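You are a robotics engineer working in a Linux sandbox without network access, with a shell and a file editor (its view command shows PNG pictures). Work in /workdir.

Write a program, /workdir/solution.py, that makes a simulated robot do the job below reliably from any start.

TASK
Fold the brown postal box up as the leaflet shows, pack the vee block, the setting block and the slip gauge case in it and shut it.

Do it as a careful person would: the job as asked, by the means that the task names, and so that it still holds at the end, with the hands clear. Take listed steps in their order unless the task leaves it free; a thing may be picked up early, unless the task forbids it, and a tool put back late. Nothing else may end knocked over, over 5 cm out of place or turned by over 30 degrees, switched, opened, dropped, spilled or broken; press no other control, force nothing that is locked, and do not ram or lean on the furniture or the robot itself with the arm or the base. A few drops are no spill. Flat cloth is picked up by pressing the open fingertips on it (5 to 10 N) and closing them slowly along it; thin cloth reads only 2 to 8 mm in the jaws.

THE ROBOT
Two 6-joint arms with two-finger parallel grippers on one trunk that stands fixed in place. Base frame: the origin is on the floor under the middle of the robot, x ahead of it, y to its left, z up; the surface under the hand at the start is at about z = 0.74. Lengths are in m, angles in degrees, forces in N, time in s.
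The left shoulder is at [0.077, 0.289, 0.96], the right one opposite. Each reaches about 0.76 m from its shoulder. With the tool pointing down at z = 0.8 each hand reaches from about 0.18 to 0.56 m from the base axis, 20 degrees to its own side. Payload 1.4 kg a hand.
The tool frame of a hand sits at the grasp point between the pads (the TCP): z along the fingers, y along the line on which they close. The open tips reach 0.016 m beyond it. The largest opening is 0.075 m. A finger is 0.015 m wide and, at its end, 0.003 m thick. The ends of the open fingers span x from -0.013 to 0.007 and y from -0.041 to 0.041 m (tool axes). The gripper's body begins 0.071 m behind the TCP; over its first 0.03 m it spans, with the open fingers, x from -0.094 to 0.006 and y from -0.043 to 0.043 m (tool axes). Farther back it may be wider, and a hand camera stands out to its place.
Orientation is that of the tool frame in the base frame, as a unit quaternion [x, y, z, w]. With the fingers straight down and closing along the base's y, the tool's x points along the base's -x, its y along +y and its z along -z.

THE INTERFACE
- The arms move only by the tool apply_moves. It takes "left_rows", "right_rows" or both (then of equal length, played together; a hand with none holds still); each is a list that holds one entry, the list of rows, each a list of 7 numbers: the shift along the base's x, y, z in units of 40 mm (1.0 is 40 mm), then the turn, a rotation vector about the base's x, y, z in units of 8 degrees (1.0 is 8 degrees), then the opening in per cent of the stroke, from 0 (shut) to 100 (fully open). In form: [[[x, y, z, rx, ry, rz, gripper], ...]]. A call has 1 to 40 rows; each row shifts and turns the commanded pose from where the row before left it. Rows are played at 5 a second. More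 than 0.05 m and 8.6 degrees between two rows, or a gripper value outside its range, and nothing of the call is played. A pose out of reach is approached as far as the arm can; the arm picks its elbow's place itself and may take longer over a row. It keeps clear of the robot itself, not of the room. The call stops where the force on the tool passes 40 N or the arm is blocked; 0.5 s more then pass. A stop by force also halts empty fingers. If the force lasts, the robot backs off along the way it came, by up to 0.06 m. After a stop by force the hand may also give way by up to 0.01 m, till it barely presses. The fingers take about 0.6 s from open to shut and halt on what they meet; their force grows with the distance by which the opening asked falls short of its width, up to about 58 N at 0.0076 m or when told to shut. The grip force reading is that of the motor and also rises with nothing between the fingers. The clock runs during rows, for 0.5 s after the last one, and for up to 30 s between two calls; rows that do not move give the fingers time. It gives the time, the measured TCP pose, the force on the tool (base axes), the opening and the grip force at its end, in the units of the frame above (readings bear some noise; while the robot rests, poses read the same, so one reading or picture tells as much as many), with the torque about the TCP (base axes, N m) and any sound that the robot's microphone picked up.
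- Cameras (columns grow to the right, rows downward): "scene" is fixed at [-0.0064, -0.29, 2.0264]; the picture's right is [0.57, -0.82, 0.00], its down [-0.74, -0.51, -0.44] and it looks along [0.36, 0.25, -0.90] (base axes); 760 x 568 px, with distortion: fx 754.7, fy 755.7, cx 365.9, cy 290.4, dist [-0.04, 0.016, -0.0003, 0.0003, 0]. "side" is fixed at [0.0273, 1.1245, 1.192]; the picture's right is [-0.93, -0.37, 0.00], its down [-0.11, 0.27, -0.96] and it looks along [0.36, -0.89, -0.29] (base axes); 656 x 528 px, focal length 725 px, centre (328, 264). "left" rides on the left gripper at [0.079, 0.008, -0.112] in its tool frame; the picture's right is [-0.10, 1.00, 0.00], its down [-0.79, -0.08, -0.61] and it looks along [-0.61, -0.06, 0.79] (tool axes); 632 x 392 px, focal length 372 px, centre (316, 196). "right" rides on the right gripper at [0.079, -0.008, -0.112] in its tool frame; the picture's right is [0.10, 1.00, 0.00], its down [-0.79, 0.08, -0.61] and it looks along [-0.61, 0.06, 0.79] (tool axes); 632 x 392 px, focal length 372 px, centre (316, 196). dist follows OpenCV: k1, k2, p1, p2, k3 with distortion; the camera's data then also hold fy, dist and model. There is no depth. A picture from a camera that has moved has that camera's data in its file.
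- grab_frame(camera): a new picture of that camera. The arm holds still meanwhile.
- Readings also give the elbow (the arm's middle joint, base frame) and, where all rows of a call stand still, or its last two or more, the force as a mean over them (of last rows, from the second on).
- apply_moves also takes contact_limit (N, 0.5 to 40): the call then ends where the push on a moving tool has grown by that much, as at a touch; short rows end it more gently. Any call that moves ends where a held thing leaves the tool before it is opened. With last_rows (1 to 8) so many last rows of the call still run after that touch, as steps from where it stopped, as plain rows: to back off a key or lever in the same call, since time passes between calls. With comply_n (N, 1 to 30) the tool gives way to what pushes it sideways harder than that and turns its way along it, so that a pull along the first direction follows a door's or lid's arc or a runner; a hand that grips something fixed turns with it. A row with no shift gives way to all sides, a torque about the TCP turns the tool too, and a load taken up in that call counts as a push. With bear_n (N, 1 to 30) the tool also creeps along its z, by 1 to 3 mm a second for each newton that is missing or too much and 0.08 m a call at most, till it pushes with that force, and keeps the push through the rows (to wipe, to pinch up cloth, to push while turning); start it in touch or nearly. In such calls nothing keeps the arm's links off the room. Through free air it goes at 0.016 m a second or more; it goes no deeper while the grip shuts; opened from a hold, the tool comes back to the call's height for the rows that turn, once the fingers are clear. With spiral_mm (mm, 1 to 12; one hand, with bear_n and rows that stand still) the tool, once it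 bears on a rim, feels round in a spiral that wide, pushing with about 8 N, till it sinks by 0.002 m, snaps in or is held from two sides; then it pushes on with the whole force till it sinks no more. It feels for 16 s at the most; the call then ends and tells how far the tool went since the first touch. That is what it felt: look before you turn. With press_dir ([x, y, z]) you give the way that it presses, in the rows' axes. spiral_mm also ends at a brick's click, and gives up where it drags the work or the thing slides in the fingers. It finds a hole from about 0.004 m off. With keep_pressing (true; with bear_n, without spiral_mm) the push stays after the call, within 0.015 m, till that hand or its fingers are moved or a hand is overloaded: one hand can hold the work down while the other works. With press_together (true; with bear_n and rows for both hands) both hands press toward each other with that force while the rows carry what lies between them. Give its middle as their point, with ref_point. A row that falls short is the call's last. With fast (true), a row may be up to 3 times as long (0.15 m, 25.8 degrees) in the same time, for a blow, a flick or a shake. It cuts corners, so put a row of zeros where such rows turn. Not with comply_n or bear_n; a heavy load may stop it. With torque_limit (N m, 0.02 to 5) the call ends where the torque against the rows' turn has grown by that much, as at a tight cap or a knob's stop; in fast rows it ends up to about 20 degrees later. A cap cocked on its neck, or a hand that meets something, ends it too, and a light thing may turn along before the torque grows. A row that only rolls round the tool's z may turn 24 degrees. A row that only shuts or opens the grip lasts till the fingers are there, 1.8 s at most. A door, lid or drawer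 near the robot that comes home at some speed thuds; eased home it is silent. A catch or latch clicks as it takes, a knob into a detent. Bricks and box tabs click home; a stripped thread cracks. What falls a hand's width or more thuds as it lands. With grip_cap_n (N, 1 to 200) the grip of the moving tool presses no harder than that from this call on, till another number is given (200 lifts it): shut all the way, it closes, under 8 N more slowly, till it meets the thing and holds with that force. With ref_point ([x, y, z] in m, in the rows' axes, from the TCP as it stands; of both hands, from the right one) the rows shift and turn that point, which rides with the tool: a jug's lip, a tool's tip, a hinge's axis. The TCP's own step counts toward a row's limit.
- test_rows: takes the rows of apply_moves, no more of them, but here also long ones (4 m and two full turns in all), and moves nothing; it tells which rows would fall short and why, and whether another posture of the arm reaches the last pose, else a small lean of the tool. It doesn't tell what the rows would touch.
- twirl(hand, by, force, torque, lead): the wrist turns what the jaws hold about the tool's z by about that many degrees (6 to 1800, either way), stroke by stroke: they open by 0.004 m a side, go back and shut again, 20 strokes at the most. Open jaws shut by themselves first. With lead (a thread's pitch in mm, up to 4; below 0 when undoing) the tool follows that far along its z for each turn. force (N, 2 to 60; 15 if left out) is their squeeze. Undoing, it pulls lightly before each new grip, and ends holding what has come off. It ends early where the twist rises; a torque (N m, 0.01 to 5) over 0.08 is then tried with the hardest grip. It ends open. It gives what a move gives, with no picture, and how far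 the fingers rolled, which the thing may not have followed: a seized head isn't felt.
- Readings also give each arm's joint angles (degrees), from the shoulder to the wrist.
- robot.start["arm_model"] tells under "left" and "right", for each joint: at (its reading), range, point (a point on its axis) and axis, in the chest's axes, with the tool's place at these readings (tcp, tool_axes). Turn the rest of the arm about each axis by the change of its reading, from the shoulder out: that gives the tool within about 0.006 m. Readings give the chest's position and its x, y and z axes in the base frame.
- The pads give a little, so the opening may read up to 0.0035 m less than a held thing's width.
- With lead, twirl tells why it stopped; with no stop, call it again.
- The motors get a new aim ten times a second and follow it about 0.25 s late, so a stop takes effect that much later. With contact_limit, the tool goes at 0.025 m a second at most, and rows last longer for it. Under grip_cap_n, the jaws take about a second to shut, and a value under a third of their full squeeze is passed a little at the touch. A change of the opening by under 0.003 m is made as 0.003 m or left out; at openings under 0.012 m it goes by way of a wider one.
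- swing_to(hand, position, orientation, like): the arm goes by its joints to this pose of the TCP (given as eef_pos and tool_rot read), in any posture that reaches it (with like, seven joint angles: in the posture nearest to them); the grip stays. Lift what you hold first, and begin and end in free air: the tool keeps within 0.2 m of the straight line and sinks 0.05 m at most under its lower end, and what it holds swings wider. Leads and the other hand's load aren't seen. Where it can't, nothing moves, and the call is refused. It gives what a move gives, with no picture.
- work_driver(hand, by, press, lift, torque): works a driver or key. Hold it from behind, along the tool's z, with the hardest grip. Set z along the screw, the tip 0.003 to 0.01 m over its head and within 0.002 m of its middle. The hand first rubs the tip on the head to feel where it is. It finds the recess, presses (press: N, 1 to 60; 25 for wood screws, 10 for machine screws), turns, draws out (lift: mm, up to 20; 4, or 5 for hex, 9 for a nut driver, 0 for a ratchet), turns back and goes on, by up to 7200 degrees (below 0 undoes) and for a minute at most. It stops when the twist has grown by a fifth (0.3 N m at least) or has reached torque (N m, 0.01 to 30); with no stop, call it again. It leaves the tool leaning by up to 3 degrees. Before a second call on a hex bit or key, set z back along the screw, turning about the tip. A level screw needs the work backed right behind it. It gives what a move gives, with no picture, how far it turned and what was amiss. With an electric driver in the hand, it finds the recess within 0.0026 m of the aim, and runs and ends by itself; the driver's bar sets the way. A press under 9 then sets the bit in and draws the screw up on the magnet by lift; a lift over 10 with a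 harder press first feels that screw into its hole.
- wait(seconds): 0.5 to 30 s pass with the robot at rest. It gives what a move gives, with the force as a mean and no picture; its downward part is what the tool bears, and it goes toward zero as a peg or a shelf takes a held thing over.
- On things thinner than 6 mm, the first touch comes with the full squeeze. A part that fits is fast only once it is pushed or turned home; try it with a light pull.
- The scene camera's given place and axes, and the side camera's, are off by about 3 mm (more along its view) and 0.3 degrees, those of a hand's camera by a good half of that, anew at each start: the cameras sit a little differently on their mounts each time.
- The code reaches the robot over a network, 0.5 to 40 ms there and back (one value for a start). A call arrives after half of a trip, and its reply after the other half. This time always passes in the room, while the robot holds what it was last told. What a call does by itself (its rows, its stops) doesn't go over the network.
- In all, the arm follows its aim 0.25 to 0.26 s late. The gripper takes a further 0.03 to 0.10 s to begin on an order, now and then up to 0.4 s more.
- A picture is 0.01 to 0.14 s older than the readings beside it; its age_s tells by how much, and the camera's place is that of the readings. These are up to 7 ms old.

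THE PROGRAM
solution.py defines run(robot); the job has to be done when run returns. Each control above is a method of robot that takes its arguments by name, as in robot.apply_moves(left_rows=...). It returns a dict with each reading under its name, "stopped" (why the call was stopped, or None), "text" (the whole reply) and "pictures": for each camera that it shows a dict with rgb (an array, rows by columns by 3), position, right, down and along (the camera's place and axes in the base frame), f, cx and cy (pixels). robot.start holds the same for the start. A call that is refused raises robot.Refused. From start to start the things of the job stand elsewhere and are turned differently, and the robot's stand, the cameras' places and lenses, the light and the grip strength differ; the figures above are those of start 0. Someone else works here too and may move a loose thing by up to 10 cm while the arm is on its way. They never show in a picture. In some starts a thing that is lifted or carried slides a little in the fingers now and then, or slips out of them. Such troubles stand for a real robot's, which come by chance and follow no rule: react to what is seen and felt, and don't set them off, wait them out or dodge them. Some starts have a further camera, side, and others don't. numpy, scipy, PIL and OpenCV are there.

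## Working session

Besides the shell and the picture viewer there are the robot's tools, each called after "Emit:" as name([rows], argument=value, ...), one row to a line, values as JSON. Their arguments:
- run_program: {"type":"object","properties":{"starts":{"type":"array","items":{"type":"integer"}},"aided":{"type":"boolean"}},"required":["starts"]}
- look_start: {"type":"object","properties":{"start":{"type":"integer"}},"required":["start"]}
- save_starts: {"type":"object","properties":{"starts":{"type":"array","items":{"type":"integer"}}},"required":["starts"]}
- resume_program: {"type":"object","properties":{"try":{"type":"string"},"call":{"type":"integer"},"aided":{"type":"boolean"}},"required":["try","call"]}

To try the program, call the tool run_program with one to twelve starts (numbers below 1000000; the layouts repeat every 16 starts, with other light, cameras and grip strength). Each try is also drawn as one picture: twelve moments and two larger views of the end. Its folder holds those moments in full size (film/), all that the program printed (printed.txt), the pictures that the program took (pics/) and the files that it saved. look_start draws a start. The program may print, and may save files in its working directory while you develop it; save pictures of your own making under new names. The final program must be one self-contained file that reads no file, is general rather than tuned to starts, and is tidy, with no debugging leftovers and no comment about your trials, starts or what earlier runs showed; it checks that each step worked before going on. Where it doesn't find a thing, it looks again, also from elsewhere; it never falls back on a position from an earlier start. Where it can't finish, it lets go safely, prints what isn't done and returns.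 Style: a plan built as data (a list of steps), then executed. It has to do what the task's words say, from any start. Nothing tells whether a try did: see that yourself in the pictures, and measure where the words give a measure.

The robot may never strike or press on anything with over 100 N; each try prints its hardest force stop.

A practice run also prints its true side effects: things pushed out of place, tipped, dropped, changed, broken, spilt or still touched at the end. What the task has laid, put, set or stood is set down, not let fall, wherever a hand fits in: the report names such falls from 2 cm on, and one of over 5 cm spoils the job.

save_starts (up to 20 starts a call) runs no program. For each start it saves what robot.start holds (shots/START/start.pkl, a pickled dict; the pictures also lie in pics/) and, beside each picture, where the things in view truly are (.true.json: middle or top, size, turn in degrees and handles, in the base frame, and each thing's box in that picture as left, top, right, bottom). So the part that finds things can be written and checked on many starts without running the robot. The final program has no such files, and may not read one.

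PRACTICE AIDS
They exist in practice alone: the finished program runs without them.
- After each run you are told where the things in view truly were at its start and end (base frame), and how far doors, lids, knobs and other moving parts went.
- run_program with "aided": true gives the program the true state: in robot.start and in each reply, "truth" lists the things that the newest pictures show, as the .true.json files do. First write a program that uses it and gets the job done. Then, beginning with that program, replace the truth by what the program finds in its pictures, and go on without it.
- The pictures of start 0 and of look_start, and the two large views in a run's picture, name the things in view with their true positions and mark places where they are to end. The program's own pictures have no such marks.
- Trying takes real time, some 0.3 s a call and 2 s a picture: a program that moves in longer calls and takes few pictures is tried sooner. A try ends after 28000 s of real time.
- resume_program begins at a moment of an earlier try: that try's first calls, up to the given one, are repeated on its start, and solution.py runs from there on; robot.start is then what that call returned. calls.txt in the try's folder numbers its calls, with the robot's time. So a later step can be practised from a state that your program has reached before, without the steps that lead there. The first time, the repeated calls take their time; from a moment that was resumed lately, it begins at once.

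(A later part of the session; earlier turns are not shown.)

View /workdir/v/a.png

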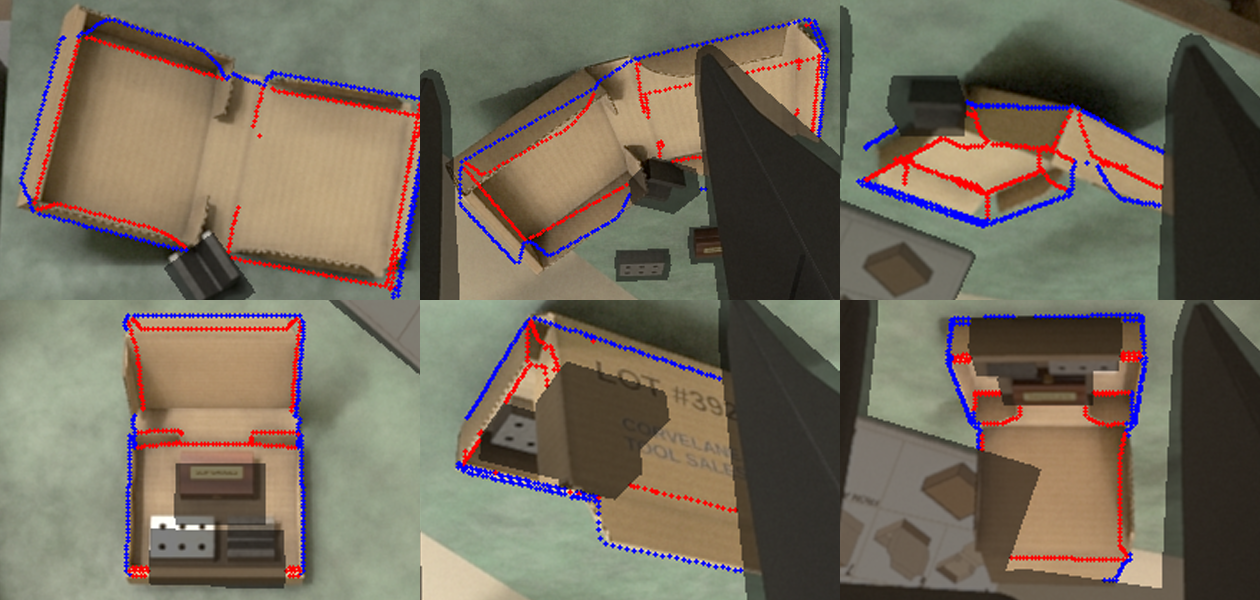

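```bash
cd /workdir && ls dev && wc -l dev/{core,model,vision,shape,finding,motion,moves,job,xp}.py
```

```text
__pycache__
brief.py
build.py
cal15.pk
camposes.py
core.py
ed.py
ev.py
ev2.py
evcal.py
evitems.py
evshow.py
feas.py
finding.py
fuzz.py
ident.py
ident2.py
job.py
lids.py
log.sh
maps.py
mock.py
model.py
mont.py
motion.py
moves.py
old
reinspect.py
replay.py
shape.py
showfound.py
showitems.py
showpacked.py
sides.py
sides2.py
sol.sh
state.py
tab.py
top.py
vision.py
xp.py
   187 dev/core.py
   168 dev/model.py
   311 dev/vision.py
    63 dev/shape.py
   211 dev/finding.py
   410 dev/motion.py
   409 dev/moves.py
   547 dev/job.py
   121 dev/xp.py
  2427 total
```

```bash
cd /workdir && cat dev/finding.py
```

```text
from shape import *

CELL = 0.004
GROUND = np.stack(np.meshgrid(np.arange(0, 1.1, CELL), np.arange(-0.7, 0.8, CELL), [TABLE_Z]), -1)[:, :, 0]
PATCH = np.stack(np.meshgrid(*[np.arange(-78, 79) * CELL] * 2), -1)


def from_above(views, layer):
    """What the views show of a layer on the table's plane, as a map; zero where nothing is seen."""
    total, weight = 0, 0.01
    for view in views:
        pixels = view.project(GROUND).astype(np.float32)
        seen = cv2.remap(view.clear, pixels, None, cv2.INTER_LINEAR) * ((GROUND - view.t) @ view.R[:, 2] > 0.05)
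        seen *= (np.linalg.norm(GROUND - view.t, axis=-1) < 0.7) if view.name in HANDS else 8
        total = total + seen * cv2.remap(layer(view).astype(np.float32), pixels, None, cv2.INTER_LINEAR)
        weight = weight + seen
    return total / weight


def matches(ground, pattern):
    """For each turn, how well and at which (x, y, yaw) a pattern over PATCH best fits a map; the best first."""
    found = []
    for yaw in range(-180, 180, 4):
        turn = cv2.getRotationMatrix2D((len(PATCH) // 2,) * 2, -yaw, 1)
        fit = cv2.filter2D(ground, -1, cv2.warpAffine(pattern.astype(np.float32), turn, pattern.shape),
                           borderType=cv2.BORDER_CONSTANT)
        found.append((fit.max() / np.abs(pattern).sum(), *GROUND.reshape(-1, 3)[fit.argmax(), :2], rad(yaw)))
    return np.array(sorted(found, reverse=True))


def outline(points):
    return cv2.approxPolyDP(cv2.convexHull(np.float32(points)), CELL, True)[:, 0].astype(float)


def find_table(views):
    """The outline of the table's top."""
    green = cv2.morphologyEx(np.uint8(from_above(views, lambda view: view.table) > 0.5), cv2.MORPH_OPEN, np.ones((7, 7)))
    if green.sum() < 5000:
        raise Trouble('the table is not in sight')
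    return outline(GROUND[green > 0][:, :2])


def find_blank(views, table):
    depth = np.max([inside(hull, PATCH) for hull in HULLS], axis=0)
    pattern = np.select([depth > 0.02, depth > -0.001, depth > -0.02], [0.5, 1, -1])
    ground = from_above(views, lambda view: view.card - view.table) * (inside(table, GROUND[..., :2]) > 0)
    fit, *pose = matches(ground, pattern)[0]
    return pose if fit > 0.4 else None


def leaflet_block(x, y, yaw):
    return Rz(deg(yaw)) @ Rx(LEAFLET_LEAN), np.array([x, y, TABLE_Z]), LEAFLET


def find_leaflet(views, table):
    """The leaflet is told by its lower edge: white behind it, the table before and beside it."""
    def paper(view):
        lighter = view.light - np.average(view.light, weights=view.table + 1e-9)
        return ramp(lighter, -0.3, 0.4) * ramp(view.warm, 0.09, 0.13) * ramp(view.warm, 0.3, 0.25) - view.table

    along, behind = np.abs(PATCH[..., 0]) - LEAFLET[1, 0], PATCH[..., 1]
    pattern = np.select([np.abs(behind) > 0.022, (along < 0) & (behind > 0), along < 0.03], [0, 1, -1])
    likely = matches(from_above(views, paper) * (inside(table, GROUND[..., :2]) > 0), pattern)[:30]
    layers = [paper(view) * view.clear for view in views]

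    def cover(pose):
        return sum(view.total(layer, [block_corners(*leaflet_block(*pose))]) for view, layer in zip(views, layers))
    return leaflet_block(*max(likely, key=lambda row: row[0] * cover(row[1:]))[1:]) if likely[0, 0] > 0.3 else None


def item_marks(view, item, distance):
    """The pixels of an item's colour, with labels and holes filled in and thin fringes left out."""
    def disc(width):
        return cv2.getStructuringElement(cv2.MORPH_ELLIPSE, (max(5, int(width * view.f[0] / distance) | 1),) * 2)
    marks = view.colours[item.colour].astype(np.float32)
    if item.colour == 'wood':
        marks = cv2.dilate(cv2.morphologyEx(marks, cv2.MORPH_CLOSE, disc(0.024)), disc(0)) * (1 - view.table)
    return cv2.morphologyEx(marks, cv2.MORPH_OPEN, disc(0.007))


def fit_item(view, item, place, height):
    """How well, and at which (x, y, yaw, height) near a place, an item fits the view. Its upright faces mirror
    their surroundings, so they need only be dark."""
    marks, faces = item_marks(view, item, math.dist(view.t, [*place, TABLE_Z])) * view.clear, item.faces()
    solids = np.concatenate([faces, faces * [1, 1, 0]], 1)

    def total(layer, pose, parts):
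        return view.total(layer, put(frame_at(*pose, height), parts))

    def mean(layer, weight, pose, parts):
        return total(layer * weight, pose, parts) / (total(weight, pose, parts) + 1)
    ground = view.card if height else view.table
    darker = np.log(mean(np.exp(3 * view.light), ground * view.clear, [*place, 0], solids * [3, 3, 1]) + 1) / 3 - view.light
    dark = view.clear * ramp(darker, 0.3, 0.6) * (0.55 - 0.3 * view.table * (item.colour == 'wood'))
    above, beside = 2 * marks - view.clear, 2 * np.maximum(marks, dark) - view.clear
    _, pose = max((climb(lambda pose: total(above, pose, faces) + total(beside, pose, solids), [*place, yaw], [0.006, 0.006, 0.2])
                   for yaw in rad([0, 45, 90, 135])), key=lambda top: top[0])
    hulls = item.corners()[None], item.corners()[None] * [1.6, 1.6, 1]
    inner, outer = (np.array([cv2.contourArea(view.outline(put(frame_at(*pose, height), hull[0]))) / 256,
                              total(view.clear, pose, hull), total(marks, pose, hull)]) for hull in hulls)
    seen, (_, around, spill) = inner[1] / (inner[0] + 1), (outer - inner) / (outer[0] - inner[0] + 1)
    shade = item.shade * (-0.1 - mean(darker, marks, pose, faces))
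    doubt = 0.8 * spill / (around + 0.05) + 0.3 * max(-shade, 0) + max(0.8 - seen, 0) + 0.4 * max(0.7 - around, 0)
    return mean(marks, view.clear, pose, faces) - doubt, np.r_[pose, height]


def find_items(view, allowed, level, known):
    """Where a view shows items, at allowed places and on what lies there; each is likelier where it was known to be."""
    found = {}
    while True:
        fits = []
        for name in set(ITEMS) - set(found):
            item = ITEMS[name]
            marks = item_marks(view, item, 1.4 * (view.t[2] - TABLE_Z))
            _, _, stats, middles = cv2.connectedComponentsWithStats(np.uint8(marks * view.clear > 0.5))
            for place, size in zip(view.on_table(middles, 0.018)[1:], stats[1:, cv2.CC_STAT_AREA]):
                usual = cv2.contourArea(view.outline(put(frame_at(*place, 0), item.corners()))) / 256
                steep = math.dist(view.t[:2], place) < max(0.3, 1.3 * (view.t[2] - TABLE_Z))
                if 0.25 * usual < size < 3 * usual and steep and allowed(place):
                    fit, pose = fit_item(view, item, place, level(place))
                    fits.append((fit + 0.15 * (name in known and math.dist(pose[:2], known[name][:2]) < 0.025), name, pose))
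        fit, name, pose = max(fits, key=lambda entry: entry[0], default=(0, None, None))
        if fit < 0.68:
            return found
        found[name] = pose
        view.hide(put(frame_at(*pose), ITEMS[name].corners()))


class Likeness:
    """How well a state of the box explains a view: card within its outline, and each panel evenly lit."""

    def __init__(self, view, table):
        step = max(2, round(view.f[0] / (view.t[2] - TABLE_Z) / 600))
        near = cv2.dilate(np.uint8(view.card * view.clear > 0.5), np.ones((16 * step,) * 2)) * view.clear
        pixels = np.argwhere(near[::step, ::step])[:, ::-1] * step
        pixels = np.minimum(pixels + np.random.default_rng(0).integers(step, size=pixels.shape), view.size - 1)
        pixels = np.vstack([view.size // 2, pixels])
        self.view, at = view, tuple(pixels.T[::-1])
        self.card, self.light = view.card[at], view.light[at]
        self.evidence = (self.card - view.table[at]) * (inside(table, view.on_table(pixels)) > 0.005)
        keep = (np.abs(self.evidence) > 0.2) | (np.arange(len(pixels)) == 0)
        self.card, self.light, self.evidence = self.card[keep], self.light[keep], self.evidence[keep]
        self.pixels, self.rays = np.float32(np.c_[pixels, np.ones(len(pixels))][keep].T), np.float32(view.rays(pixels[keep]).T)
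        self.nearness = lru_cache(200)(self.nearness)

    def nearness(self, slab):
        """Which pixels a panel covers, and one over its distance there."""
        corners = np.frombuffer(slab).reshape(-1, 3)
        hull = np.insert(self.view.outline(corners)[:, 0] / 16, 2, 1, 1)
        covered = np.flatnonzero((np.float32(np.cross(hull, np.roll(hull, -1, 0))) @ self.pixels).min(0) > 0)
        normal, depths = corners[1] - corners[0], (corners - self.view.t) @ self.view.R[:, 2]
        slant = normal / (normal @ (corners.mean(0) - self.view.t) + 1e-15)
        return covered, np.clip(slant @ self.rays[:, covered], 1 / depths.max(), 1 / depths.min())

    def __call__(self, panels):
        nearest, which = np.zeros(len(self.card)), np.zeros(len(self.card), int)
        for i, corners in enumerate(panels, 1):
            covered, near = self.nearness(corners.tobytes())
            ahead = near > nearest[covered]
            nearest[covered[ahead]], which[covered[ahead]] = near[ahead], i
        level = np.bincount(which, self.card * self.light) / (np.bincount(which, self.card) + 1e-9)
        uneven = 0.8 * ramp(np.abs(self.light - level[which]), 0.12, 0.4)
        return (self.evidence - self.card * uneven) @ (which > 0)


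def measure_box(views, table, before, after, lost):
    """The box's (x, y, yaw, creases) that best explain the views, after work that was to take it from one state to another."""
    likenesses, changed = [Likeness(view, table) for view in views], after != before
    changed[:3] = False

    def score(state):
        state = settled(state)
        panels = slabs(state[:3], dict(zip(CREASES, deg(state[3:]))))
        surprise = np.sqrt(np.abs(deg(state - after))[3:] / 5 + 0.2) @ np.where(changed, 1, 4)[3:]
        sunk = max(TABLE_Z - 0.002 - min(corners[:, 2].min() for corners in panels), 0)
        overbent = np.maximum(np.abs(deg(state[3:]) - 27) - 77, 0).sum()
        turned = deg(abs(state[2] - after[2])) / 20
        return sum(likeness(panels) for likeness in likenesses) - 10 * (surprise + overbent + turned) - 30000 * sunk

    def polish(state, free, halvings):
        free = np.flatnonzero(free)
        state = state.copy()

        def part(values):
            state[free] = values
            return score(state)
        top, state[free] = climb(part, state[free], np.r_[0.008, 0.008, 0.06, [0.2] * len(CREASES)][free], halvings)
        return top, state

    def best(states, free, halvings):
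        return max((polish(state, free, halvings) for state in states), key=lambda top: top[0])[1]

    def jumped(state, x, y, turn):
        middle = np.vstack(slabs((0, 0, state[2]), dict(zip(CREASES, deg(state[3:]))))).mean(0)
        return np.r_[state[:2] + (middle - Rz(turn) @ middle)[:2] + [x, y], state[2] + rad(turn), state[3:]]

    def mixes(pose):
        creases = product(*map(np.unique, np.linspace(after, before, 5).T[3:]))
        return sorted((np.r_[pose, mix] for mix in creases), key=score)[-2:]

    place = np.arange(len(after)) < 3
    guesses = np.unique([*np.linspace(before, after, 3), *mixes(after[:3])], axis=0)
    if lost:
        jumps = product(guesses, *[np.linspace(-0.12, 0.12, 5)] * 2, range(-75, 76, 25))
        guesses = sorted((jumped(*jump) for jump in jumps), key=score)[-12:]
    state = best([best([guess], place, 1) for guess in guesses], place | changed, 1)
    state = best([state, *mixes(state[:3]), np.where(place, state, after)], changed, 1)
    state = best([state], place | changed, 3)
    for i in np.flatnonzero(~place):
        state = max([state] + [np.where(np.arange(len(state)) == i, angle, state) for angle in rad(np.arange(-45, 121, 15))], key=score)
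    return settled(best([state], place | changed | (np.abs(state - after) > 0.1), 2))
```

```bash
cd /workdir && cat dev/job.py
```

```text
from moves import *

SPOT = np.array([0.40, 0.07])
ELBOW_ROOM = 0.34
PACKING_YAW = -14
HANDY = (0.52, -0.12, 0.4)
SEARCH = [(0.55, -0.2), (0.6, 0.05), (0.4, -0.3), (0.7, -0.3), (0.4, 0.1), (0.45, 0.35)]


def cheapest(cost, places, count):
    """The indices of so many cheap places, not too near each other."""
    for _ in range(count):
        i = cost.argmin()
        yield i
        cost = cost + 4 * np.exp(-np.square(places - places[i]).sum(1) / 3)
        cost[i] = np.inf


class Packer(Body):
    """Keeps track of the box and the items, and brings them where the hands can work on them."""

    def __init__(self, robot):
        super().__init__(robot)
        self.leaflet, self.places, self.ready, self.attempts = None, {}, False, Counter()

    def pose(self):
        return self.world.x[self.world.at['box']].copy()

    def loose(self):
        return [name for name in ITEMS if self.places[name][3] == 0]

    def packed(self, name):
        """Whether an item lies in its own place in the box, clear of where the wings and the flap go."""
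        corners = put(relative(frame_at(*self.places[name]), self.world.box()), ITEMS[name].corners())[:, :2]
        return block_gaps(np.array(ITEMS[name].cell), 1000 * corners).max() == 0

    def gaze(self, hand, place, roll=0, distance=0.3):
        here = relative((np.eye(3), np.zeros(3)), self.world.box())
        options = gazes(np.r_[place, TABLE_Z], distance, roll)
        choice = self.choose([(cost, [key.within(here)]) for cost, (key,) in options], hands=[hand])
        if choice.room > 0:
            self.travel(hand, options[choice.index][1][0])
        return self.view(hand)

    def survey(self):
        """Find the table, the leaflet, the blank and the items, and learn the arms' errors from views of the blank."""
        views = [self.view('scene', self.robot.start)] if self.reply is self.robot.start else []
        for hand in sorted(HANDS, key=lambda hand: -abs(self.measured(hand).tip[1])):
            self.park(hand)
        views += [self.view(camera) for camera in ('scene', *HANDS)]
        for view in views[-2:]:
            self.world.fit_mount(view)
        self.map_room(views)
        pose = find_blank(views, self.world.table)
        if pose is None:
            raise Trouble('the blank is not in sight')
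        self.world.reset(self.world.at['box'], pose, [0.008, 0.008, rad(3)])
        self.world.fit(views[-3:-2])
        for hand in HANDS:
            for roll in (-50, 50, 0):
                views.append(self.gaze(hand, self.pose()[:2], roll))
                self.world.fit(views[-1:])
            self.park(hand)
        self.map_room(views)
        self.inspect(self.state(), self.state())
        self.locate(*ITEMS)
        self.ready = True

    def map_room(self, views):
        for view in views:
            self.world.aim(view)
        self.world.table = find_table(views)
        self.bounds = outline([*self.world.table, *[foot + ELBOW_ROOM * Rz(a)[:2, 0] for foot in self.feet() for a in range(0, 360, 30)]])
        self.leaflet = find_leaflet(views, self.world.table)
        self.avoid(self.places)

    def avoid(self, names):
        """Keep the arms off the leaflet and these items."""
        self.blocks = {name: (*frame_at(*self.places[name]), ITEMS[name].bounds()) for name in names}
        if self.leaflet:
            self.blocks['leaflet'] = self.leaflet

    def spot_items(self, view):
        """Note where the view shows items, on the table or in the box, and tell which it shows."""
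        def allowed(place):
            if self.leaflet:
                R, t, bounds = self.leaflet
                if block_gaps(bounds, (np.linspace([*place, TABLE_Z], [*place, 1], 12) - t) @ R).min() < 0.025:
                    return False
            return inside(self.world.table, place) > 0 or level(place)

        def level(place):
            return CARD * (inside(HULLS[0], relative(frame_at(*place, 0), self.world.box())[1][:2]) > 0)
        if self.leaflet:
            view.hide(block_corners(*self.leaflet))
        found = find_items(view, allowed, level, self.places)
        self.places.update(found)
        return set(found)

    def locate(self, *names):
        self.park_both()
        seen = self.spot_items(self.view('scene'))
        for place in [self.places[name][:2] for name in names if name in self.places and name not in seen] + SEARCH:
            if seen >= set(names):
                break
            hand = 'left' if place[1] > 0.06 else 'right'
            self.park(other(hand))
            seen |= self.spot_items(self.gaze(hand, place, 30 * ((self.failures + 1) % 3 - 1)))
        self.avoid(self.places)
        self.park_both()
        if not seen >= set(names):
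            raise Trouble(f'the {(set(names) - seen).pop()} is not in sight')

    def park_both(self):
        for hand in HANDS:
            self.park(hand)

    def box_view(self, camera):
        view = self.view(camera)
        for name, place in self.places.items():
            view.hide(put(frame_at(*place), 1.2 * ITEMS[name].corners()))
        if self.leaflet:
            view.hide(block_corners(*self.leaflet))
        return view

    def measure(self, before, after, lost):
        self.park_both()
        views = [self.box_view(camera) for camera in CAMERAS]
        state = measure_box(views, self.world.table, before, after, lost)
        self.world.doubt(state, 0.003, np.where(state != before, 5, 1)[3:])
        if self.world.fit(views, 0.08 + lost * min(0.04 * (self.failures + 1), 0.16)):
            return True
        self.world.doubt(np.r_[(state if lost else after)[:3], before[3:]], 0.003, 5)
        return False

    def level(self):
        """Press the empty tray down, in case it has come to rest on its lid. Tells whether that was done."""
        ways = levels(self.world.angles())
        if 20 < self.world.angles()['back'] < 70 and len(self.loose()) == len(ITEMS):
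            choice = self.choose(ways)
            if choice.room > 0:
                self.travel(choice.hand, ways[choice.index][1][0].within(self.world.box()))
                self.perform(choice.hand, ways[choice.index][1])
                return True
        return False

    def inspect(self, before, after):
        """Measure the box after work that was to take it from one state to another."""
        for lost in (False, True):
            if self.measure(before, after, lost) or (self.level() and self.measure(before, after, lost)):
                return
        raise Trouble('the box does not look as it should')

    def sight(self, hand, item=None):
        """Look from close by, and check that the box or the item is still where it was."""
        if item is None:
            self.world.doubt(self.state(), 0.002, 2)
            if not self.world.fit([self.box_view(hand)], 0.12 + 0.05 * self.failures):
                raise Trouble('the box has been moved')
            return
        was, period = self.places[item], ITEMS[item].period()
        if item not in self.spot_items(self.view(hand)):
            raise Trouble(f'the {item} is gone from its place')
        now = self.places[item]
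        now[2] -= period * round((now[2] - was[2]) / period)
        if math.dist(now[:2], was[:2]) > (0.035 if self.failures else 0.02) or abs(now[2] - was[2]) > rad(12):
            raise Trouble(f'the {item} has been moved')

    def work(self, ways, choice, item=None, outcome=None):
        """Hold the box if the choice asks for it, look, and do the thing; `ways` gives the options for the state as known."""
        if choice.room <= 0:
            raise Trouble('the hands have no room')
        hand, idle = choice.hand, other(choice.hand)
        if choice.hold:
            self.travel(idle, choice.hold[0].within(self.world.box()))
            self.perform(idle, choice.hold[1:])
        self.travel(hand, ways()[choice.index][1][0].within(self.world.box()))
        self.sight(hand, item)
        self.perform(hand, ways()[choice.index][1])
        if outcome is not None:
            self.world.x[:len(outcome)] = outcome
        self.park(hand)
        self.perform(idle, choice.hold[-2::-1])
        self.park(idle)

    def let_go(self):
        """Put back what is held, and take both hands clear."""
        for hand in [hand for hand in (self.mover, other(self.mover)) if self.arms[hand].key is not LOOKOUTS[hand]]:
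            if self.laden and self.arms[hand].opening > 0.03:
                here, taken = self.measured(hand), self.laden
                with suppress(Trouble):
                    self.follow(hand, [taken._replace(tip=np.r_[key.tip[:2], taken.tip[2] + 0.055], R=key.R) for key in (here, taken)])
                with suppress(Trouble):
                    q = self.joints(hand, [self.measured(hand).but(shift=-depth * UP) for depth in range(0, 70, 4)])[0]
                    self.play(hand, [(angles, 0) for angles in q], contact_limit=8)
            self.laden = None
            with suppress(Trouble):
                here = self.measured(hand).but(min(1000 * self.arms[hand].opening + 14, 75), pause=3)
                self.follow(hand, [here, here.but(back=30, shift=25 * UP)])
            with suppress(Trouble):
                self.park(hand)
        self.park_both()

    def state(self, pose=None, **creases):
        angles = {**self.world.angles(), **creases}
        return np.r_[self.pose() if pose is None else pose, rad([angles[name] for name in CREASES])]

    def strain(self, poses):
        """How badly places suit the box: by overhang, and by nearness to the chest, the items and the leaflet."""
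        def at(points):
            turned = (points[:, 0] + 1j * points[:, 1]) * np.exp(1j * poses[:, 2:])
            return np.stack([turned.real + poses[:, :1], turned.imag + poses[:, 1:2], points[:, 2] + 0 * turned.real], -1)
        corners = at(np.vstack(slabs((0, 0, 0), self.world.angles())))
        base, ears = (inside(self.world.table, at(SLABS[0] * scale)[..., :2]).min(1) for scale in (1, [1.3, 1.7, 1]))
        cost = 30 * ramp(base, 0.015, -0.07) + 6 * ramp(ears, 0.025, -0.06) + 20 * ramp(block_gaps(CHEST, corners).min(1), 0.005, 0)
        placed = fold(self.world.angles())
        edges = at(np.array([put(placed[NAMES[i]], point) for i, point in zip(EDGE_PANEL[::4], EDGE_POINT[::4])]) + TABLE_Z * UP)
        for name in self.loose():
            cost += 3 * ramp(np.linalg.norm(edges[..., :2] - self.places[name][:2], axis=-1).min(1), 0.085, 0.06)
        if self.leaflet:
            R, t, bounds = self.leaflet
            gap = block_gaps(bounds, (edges - t) @ R).min(1)
            cost += 3 * ramp(gap, 0.06, 0.025) + 30 * ramp(gap, 0.025, 0)
        return cost

    def station(self, yaws, judge, heeded=ITEMS):
        """Bring the box where `judge` finds the hands room, turned near one of these yaws. Returns the choice there."""
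        for moves in range(5):
            now, angles = self.pose(), self.world.angles()
            handles = [name for name in ('side-', 'side+') if angles[name] > 40] or [
                name for name in CREASES if 'ear' in name and angles[name] > 45]
            turn = min((rad(yaw) - wrap(now[2] - rad(45)) - rad(45) for yaw in yaws), key=abs) if handles else 0
            far = abs(turn) > rad(95)
            goal = now[2] + (turn / 2 if far else turn)
            poses = np.vstack([now, list(product(SPOT[0] + np.arange(-4, 9, 2) / 100, SPOT[1] + np.arange(-14, 13, 2) / 100,
                                                 goal + rad(np.arange(-32, 33, 8) if handles else [0])))])
            scale = np.array([0.02, 0.04, rad(7)])
            cost = np.abs((poses - [*SPOT, goal]) / scale).sum(1) + np.maximum(self.strain(poses), self.strain((poses + now) / 2))
            cost[0] += 99 if far else -3 - 3 * moves
            tried = []
            for i in cheapest(cost, poses / scale, 10):
                self.avoid(heeded if i == 0 else ())
                choice = judge(frame_at(*poses[i]))
                worth = choice.merit + (0 if i else 3 + 5 * moves)
                tried.append((worth - cost[i] / 2, i, choice))
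                if far or worth >= 100:
                    break
            _, i, choice = max(tried)
            self.avoid(self.places)
            if i == 0:
                return choice
            self.move_box(poses[i], handles)
        raise Trouble('the box finds no place to be worked on')

    def move_box(self, goal, handles):
        """Slide the box to a goal, or as far towards it as a hand can."""
        def by_grip(goal):
            return slides(self.world.angles(), handles, self.pose(), goal)

        def by_touch(goal):
            return draws(1000 * relative(frame_at(*goal), self.world.box())[1])
        now = self.pose()
        self.clear(np.linspace(now, goal, 12))
        self.avoid(self.loose())
        load = {name: relative(frame_at(*place), self.world.box()) for name, place in self.places.items() if place[3]}
        for how, goal in [(by_grip, goal), (by_grip, (now + goal) / 2)] * bool(handles) + [(by_touch, np.r_[goal[:2], now[2]])] * (not load):
            choice = self.choose(how(goal))
            if choice.room > 0:
                break
        before, after = self.state(), self.state(goal)
        self.work(partial(how, goal), choice, outcome=after)
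        for name, (R, t) in load.items():
            self.places[name] = np.r_[put(self.world.box(), t)[:2], goal[2] + unspin(R)[2], CARD]
        self.avoid(self.places)
        self.inspect(before, after)

    def distances(self, sweep, points, names=NAMES):
        """How far points on the table are from the box at any of these places."""
        placed = fold({**self.world.angles(), **ajar(0)})
        points = np.insert(points, 2, TABLE_Z, -1)
        return np.min([panel_gaps(placed, (points - t) @ R, names) for R, t in (frame_at(*pose) for pose in sweep)], axis=0)

    def clear(self, sweep):
        """Set aside the items that the box would come near."""
        later = [(*SPOT, yaw) for yaw in rad(np.arange(-60, 31, 15))]

        def gap(name, poses):
            return self.distances(poses, block_corners(*self.blocks[name])[:, :2]).min()
        for moved in range(8):
            self.locate(*self.loose())
            near = [name for name in self.loose() if gap(name, sweep[2:]) < min(0.03 - 0.003 * moved, gap(name, sweep[:1]))]
            if not near:
                return
            try:
                self.set_aside(min(near, key=lambda name: self.places[name][1]), sweep, later, 9)
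            except Trouble:
                self.let_go()
        raise Trouble('the items stay in the way')

    def burdens(self, name, points, sweep, later, need):
        """How badly places suit an item, and at what height it has to be carried to each."""
        start = self.places[name][:2]
        others = np.array([place[:2] for key, place in self.places.items() if key != name])
        between = np.linspace(start + 0 * points, points, 9)[1:]
        passing = np.linalg.norm(between[..., None, :] - others, axis=-1).min(-1)
        crossing, by_lid = (self.distances([self.pose()], between, names).min(0) for names in (NAMES, ['back', 'lid']))
        way, edge = np.linalg.norm(points - start, axis=1), inside(self.world.table, points)
        left, right = cdist(self.feet(), points)
        reach = right - 0.3 * np.maximum(right - left, 0)
        cost = (need * ramp(reach, 0.49, 0.78) + 99 * ramp(reach, 0.66, 0.8) + 6 * ramp(edge, 0.075, 0.04) + 99 * (edge < 0.045)
                + 45 * ramp(self.distances(sweep, points), 0.09, 0) + 12 * ramp(self.distances(later, points), 0.1, 0)
                + 30 * ramp(passing[-1], 0.1, 0.04) + 4 * ramp(passing.min(0), 0.08, 0.05) + 10 * ramp(crossing, 0.03, 0)
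                + 99 * ramp(by_lid, 0.045, 0.02) * (self.world.angles()['back'] > 7) + way / 0.08 + 2 * self.failures * ramp(way, 0.06, 0))
        if self.leaflet:
            R, t, bounds = self.leaflet
            above = np.concatenate([np.insert(between, 2, TABLE_Z + height, -1) for height in (0, 0.12)])
            cost += 40 * ramp(block_gaps(bounds, (above - t) @ R).min(0), 0.1, 0.02)
        return cost, np.select([crossing < 0.03, passing.min(0) < 0.078], [48, 33], 8)

    def shifts(self, name, *wishes):
        """Better places for an item, the best first, each with the ways to carry it there, or else to draw or push it."""
        def local(pose):
            return relative(frame_at(*pose), self.world.box())

        def by_grip(goal, rise):
            return hands_over(ITEMS[name], local(self.places[name]), local(goal), rise, (0, -18, 18))

        def by_touch(goal, foot):
            start = (*self.places[name][:2], bearing(place[:2] - foot))
            return drags(ITEMS[name], local(start), 1000 * relative(frame_at(*goal, 0), frame_at(*start))[1])

        def by_push(turn, stroke, foot):
            return nudges(ITEMS[name], local(self.places[name]), turn, stroke, deg(bearing(place[:2] - foot) - place[2]))
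        place, grid = self.places[name], GROUND[::4, 60::4].reshape(-1, 3)[:, :2]
        feet = sorted(self.feet(), key=partial(math.dist, place[:2] - [0, 0.1]))
        for foot in feet:
            points = grid[np.abs(np.linalg.norm(grid - foot, axis=1) - 0.47) < 0.18]
            cost, rise = self.burdens(name, points, *wishes)
            for i, towards in product(cheapest(cost, points / 0.03, 8), (self.feet()[1], foot)):
                if cost[i] < 99:
                    yield points[i], partial(by_grip, (*points[i], bearing(points[i] - towards)), rise[i])
        turns, strokes = np.array([(0, 0), *product(range(0, 360, 15), (35, 70, 110))]).T
        points = place[:2] + np.c_[np.cos(place[2] + rad(turns)), np.sin(place[2] + rad(turns))] * strokes[:, None] / 1000
        cost, rise = self.burdens(name, points, *wishes)
        gain = (cost[0] - cost) * (rise < 40)
        for i, foot in product(np.argsort(-gain)[:min(np.sum(gain > 0), 12 * (self.failures % 5 < 3))], feet):
            yield points[i], partial(by_touch, points[i], foot)
        gain *= 1 - 0.5 * np.abs(np.sin(rad(2 * turns)))
        for i, foot in product(np.argsort(-gain)[:np.sum(gain > 0)], feet):
            if cdist([points[i], place[:2] - 0.035 * unit(points[i] - place[:2])], [foot]).max() < 0.75:
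                yield points[i], partial(by_push, turns[i], strokes[i], foot)

    def set_aside(self, name, sweep, later, need):
        """Get an item clear of the box's sweeps and of the other items, and within easy reach as far as there is need."""
        self.avoid(set(self.places) - {name})
        for goal, ways in self.shifts(name, sweep, later, need):
            choice = self.choose(ways(), touch=())
            if choice.room >= 2:
                self.work(ways, choice, name)
                self.places[name][:2] = goal
                return self.inspect(self.state(), self.state())
        raise Trouble(f'the {name} is out of reach')


class Survey(NamedTuple):
    what: str
    leaves: dict = {}
    relies: tuple = ()
    tries: int = 3
    vital: bool = True

    def done(self, packer):
        return packer.ready

    def do(self, packer):
        packer.survey()


class Fold(NamedTuple):
    """Work on creases: how, with the box turned how, held where, the angles that it leaves, and those that it must."""
    what: str
    ways: Callable
    yaws: tuple
    pin: Callable
    leaves: dict
    needs: Callable
    lying: dict = {}
    relies: tuple = ()
    tries: int = 8
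    vital: bool = True

    def done(self, packer):
        return self.needs(packer.world.angles())

    def do(self, packer):
        def ways():
            return self.ways(packer.world.angles())
        holds = self.pin and self.pin()
        choice = packer.station(self.yaws, lambda frame: packer.choose(ways(), holds, frame=frame, angles=self.lying))
        before, after = packer.state(), packer.state(**self.leaves)
        packer.work(ways, choice, outcome=after)
        packer.inspect(before, after)


class Lock(Fold):
    def done(self, packer):
        return packer.attempts[self.what] >= (1 if packer.heard.count('click') >= 2 else 4) and super().done(packer)


class Fetch(NamedTuple):
    what: str
    name: str
    leaves: dict = {}
    relies: tuple = ()
    tries: int = 10
    vital: bool = False

    def done(self, packer):
        return math.dist(packer.places[self.name][:2], packer.feet()[1]) < 0.655

    def do(self, packer):
        packer.locate(self.name)
        packer.set_aside(self.name, [packer.pose()], [(*SPOT, rad(PACKING_YAW))], 45)
        packer.locate(self.name)


class Pack(NamedTuple):
    what: str
    name: str
    leaves: dict = {}
    relies: tuple = ()
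    tries: int = 14
    vital: bool = True

    def done(self, packer):
        return packer.packed(self.name)

    def do(self, packer):
        def ways():
            return packs(ITEMS[self.name], relative(frame_at(*packer.places[self.name]), packer.world.box()))

        def judge(frame):
            return min(packer.choose(options, frame=frame, angles=ajar(0), touch=touch) for options, touch in (
                (shuts(packer.world.angles()), NAMES), (packs(ITEMS['slip gauge case'], relative(frame_at(*HANDY), frame)), ())))
        if len(packer.loose()) == len(ITEMS) and not packer.failures:
            packer.station([PACKING_YAW], judge, ())
        packer.locate(self.name)
        for heeded in (ITEMS, packer.loose()):
            packer.avoid(set(heeded) - {self.name})
            choice = packer.choose(ways(), touch=() if self.name in packer.loose() else NAMES)
            if choice.room >= 3:
                break
        else:
            return packer.set_aside(self.name, [packer.pose()], [packer.pose()], 45)
        packer.work(ways, choice, self.name)
        packer.places[self.name] = np.r_[put(packer.world.box(), ITEMS[self.name].slot())[:2], packer.pose()[2], CARD]
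        packer.inspect(packer.state(), packer.state())
        packer.locate(self.name)


def side_steps(ear):
    side, (u, v) = PANELS[ear][0], np.sign(HINGES[ear][0][:2])
    ears = [name for name in CREASES if PANELS[name][0] == side]
    yaws = (-55, 125)
    return [
        Fold(f'lift the {ear}', partial(lifts, ear), yaws,
             partial(pins, u * np.r_[30, 60, 100], -v * np.r_[20, 55, 95], (97 * u, -50 * v), 20),
             {ear: 66}, lambda a: a[ear] > 45 or a[side] > 35),
        Fold(f'haul the {side} up', partial(hauls, ear), yaws, partial(pins, (0, -40 * u), (-50, 0, 50), (-40 * u, 60 * v), 22),
             {ear: -7, side: 53}, lambda a: a[side] > 35 and a[ear] < 15),
        Fold(f'fold the {side} over', partial(rakes, side, 38, 44, 145), yaws, None, {side: 72}, lambda a: a[side] > 62),
        Fold(f'crease the {side}', partial(rakes, side, 38, 58, 175), yaws, None,
             {side: 89, **dict.fromkeys(ears, -25)}, lambda a: a[side] > 84)]


def ear_step(ear, yaw):
    u, v = np.sign(HINGES[ear][0][:2])
    return Fold(f'turn the {ear} in', partial(crimps, ear), (yaw,), partial(pins, -u * np.r_[0, 25, 50], -v * np.r_[35, 10, -15], (0, 0), 12),
                {ear: 87}, lambda a: a[ear] > 79)


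PIN_BACK = partial(pins, (-20, 0, 20), (15, 30, 45), (0, 25), 16)
PIN_FRONT = partial(pins, (-30, 0, 30), (-35, -10), (0, -10), 14)
EARS = [ear_step('back ear-', -24), ear_step('back ear+', -24), ear_step('front ear-', 24), ear_step('front ear+', 24)]
SQUARE = [Fold(f'square the {side} up', partial(squares, side), (15,), None, {side: 88}, lambda a, side=side: a[side] > 85, tries=4, vital=False)
          for side in ('side-', 'side+')]
FRONT = [
    Fold('bend the front up', partial(rocks, 'front', 50), (15,), None, {'front': 15}, lambda a: a['front'] > 7),
    Fold('raise the front', raises, (15,), PIN_BACK, wall(47, 3, 0), lambda a: a['front'] > 30),
    *SQUARE,
    Fold('bend its top over', bends, (15,), PIN_BACK, wall(50, 54, 24), lambda a: a['top'] + a['inner'] > 60,
         wall(90, 90, 90), SQUARE),
    Fold('roll the inner wall over', tucks, (15,), partial(pins, (-20, 0, 20), (40, 60, 88), (0, 25), 16), TRAY,
         lambda a: a['front'] > 80, TRAY, EARS)]
LID = [
    *[Fold(f'turn the {wing} in', partial(rolls, wing), (20,), PIN_FRONT, {wing: 68}, lambda a, wing=wing: a[wing] > 45, ajar(0))
      for wing in ('wing-', 'wing+')],
    Fold('turn the flap in', partial(rolls, 'flap'), (15,), None, {'flap': 63, 'back': 33, 'lid': 1}, lambda a: a['flap'] > 52, ajar(0)),
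    *[Fold(f'crease the {wing}', partial(rakes, wing, 30, 43, 175), (15,), None, {wing: 94}, lambda a, wing=wing: a[wing] > 86, ajar(0))
      for wing in ('wing-', 'wing+')]]
PLAN = [
    Survey('find the blank and the items'),
    *side_steps('back ear-'),
    *side_steps('front ear+'),
    *EARS,
    *FRONT,
    Lock('press its tabs home', presses, (15,), None, TRAY, lambda a: a['front'] > 80, relies=FRONT),
    *[Fetch(f'bring the {name} within reach', name) for name in ITEMS],
    Fold('bend the back up', partial(rocks, 'back', 60), (15,), None, {'back': 20}, lambda a: a['back'] > 7),
    Fold('raise the back and the lid', hoists, (18,), PIN_FRONT, {'back': 42, 'lid': 4}, lambda a: a['back'] + a['lid'] > 30),
    *LID,
    *[Pack(f'pack the {name}', name) for name in ITEMS],
    Fold('shut the lid', shuts, (PACKING_YAW,), None, {'back': 87, 'lid': 96, 'flap': 84},
         lambda a: a['back'] > 78 and a['back'] + a['lid'] > 171, ajar(0), LID),
]


def attempt(packer, step):
    troubles = Trouble, packer.robot.Refused
    packer.failures = packer.attempts[step.what]
    packer.attempts[step.what] += 1
    before = packer.world.angles()
    try:
        step.do(packer)
    except troubles as trouble:
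        print(f'{step.what}: {trouble}')
        with suppress(*troubles):
            packer.let_go()
            if packer.ready:
                packer.inspect(packer.state(**before), packer.state(**step.leaves))


def execute(packer, plan):
    """Do each step until it is seen to be done; before a new try, mend what it relies on. Returns the steps that are left."""
    for i, step in enumerate(plan):
        while not step.done(packer) and packer.attempts[step.what] < step.tries:
            if packer.attempts[step.what]:
                execute(packer, step.relies)
            attempt(packer, step)
        if step.vital and not step.done(packer):
            return plan[i:]
    return []


def run(robot):
    for step in execute(Packer(robot), PLAN):
        print('not done:', step.what)
```

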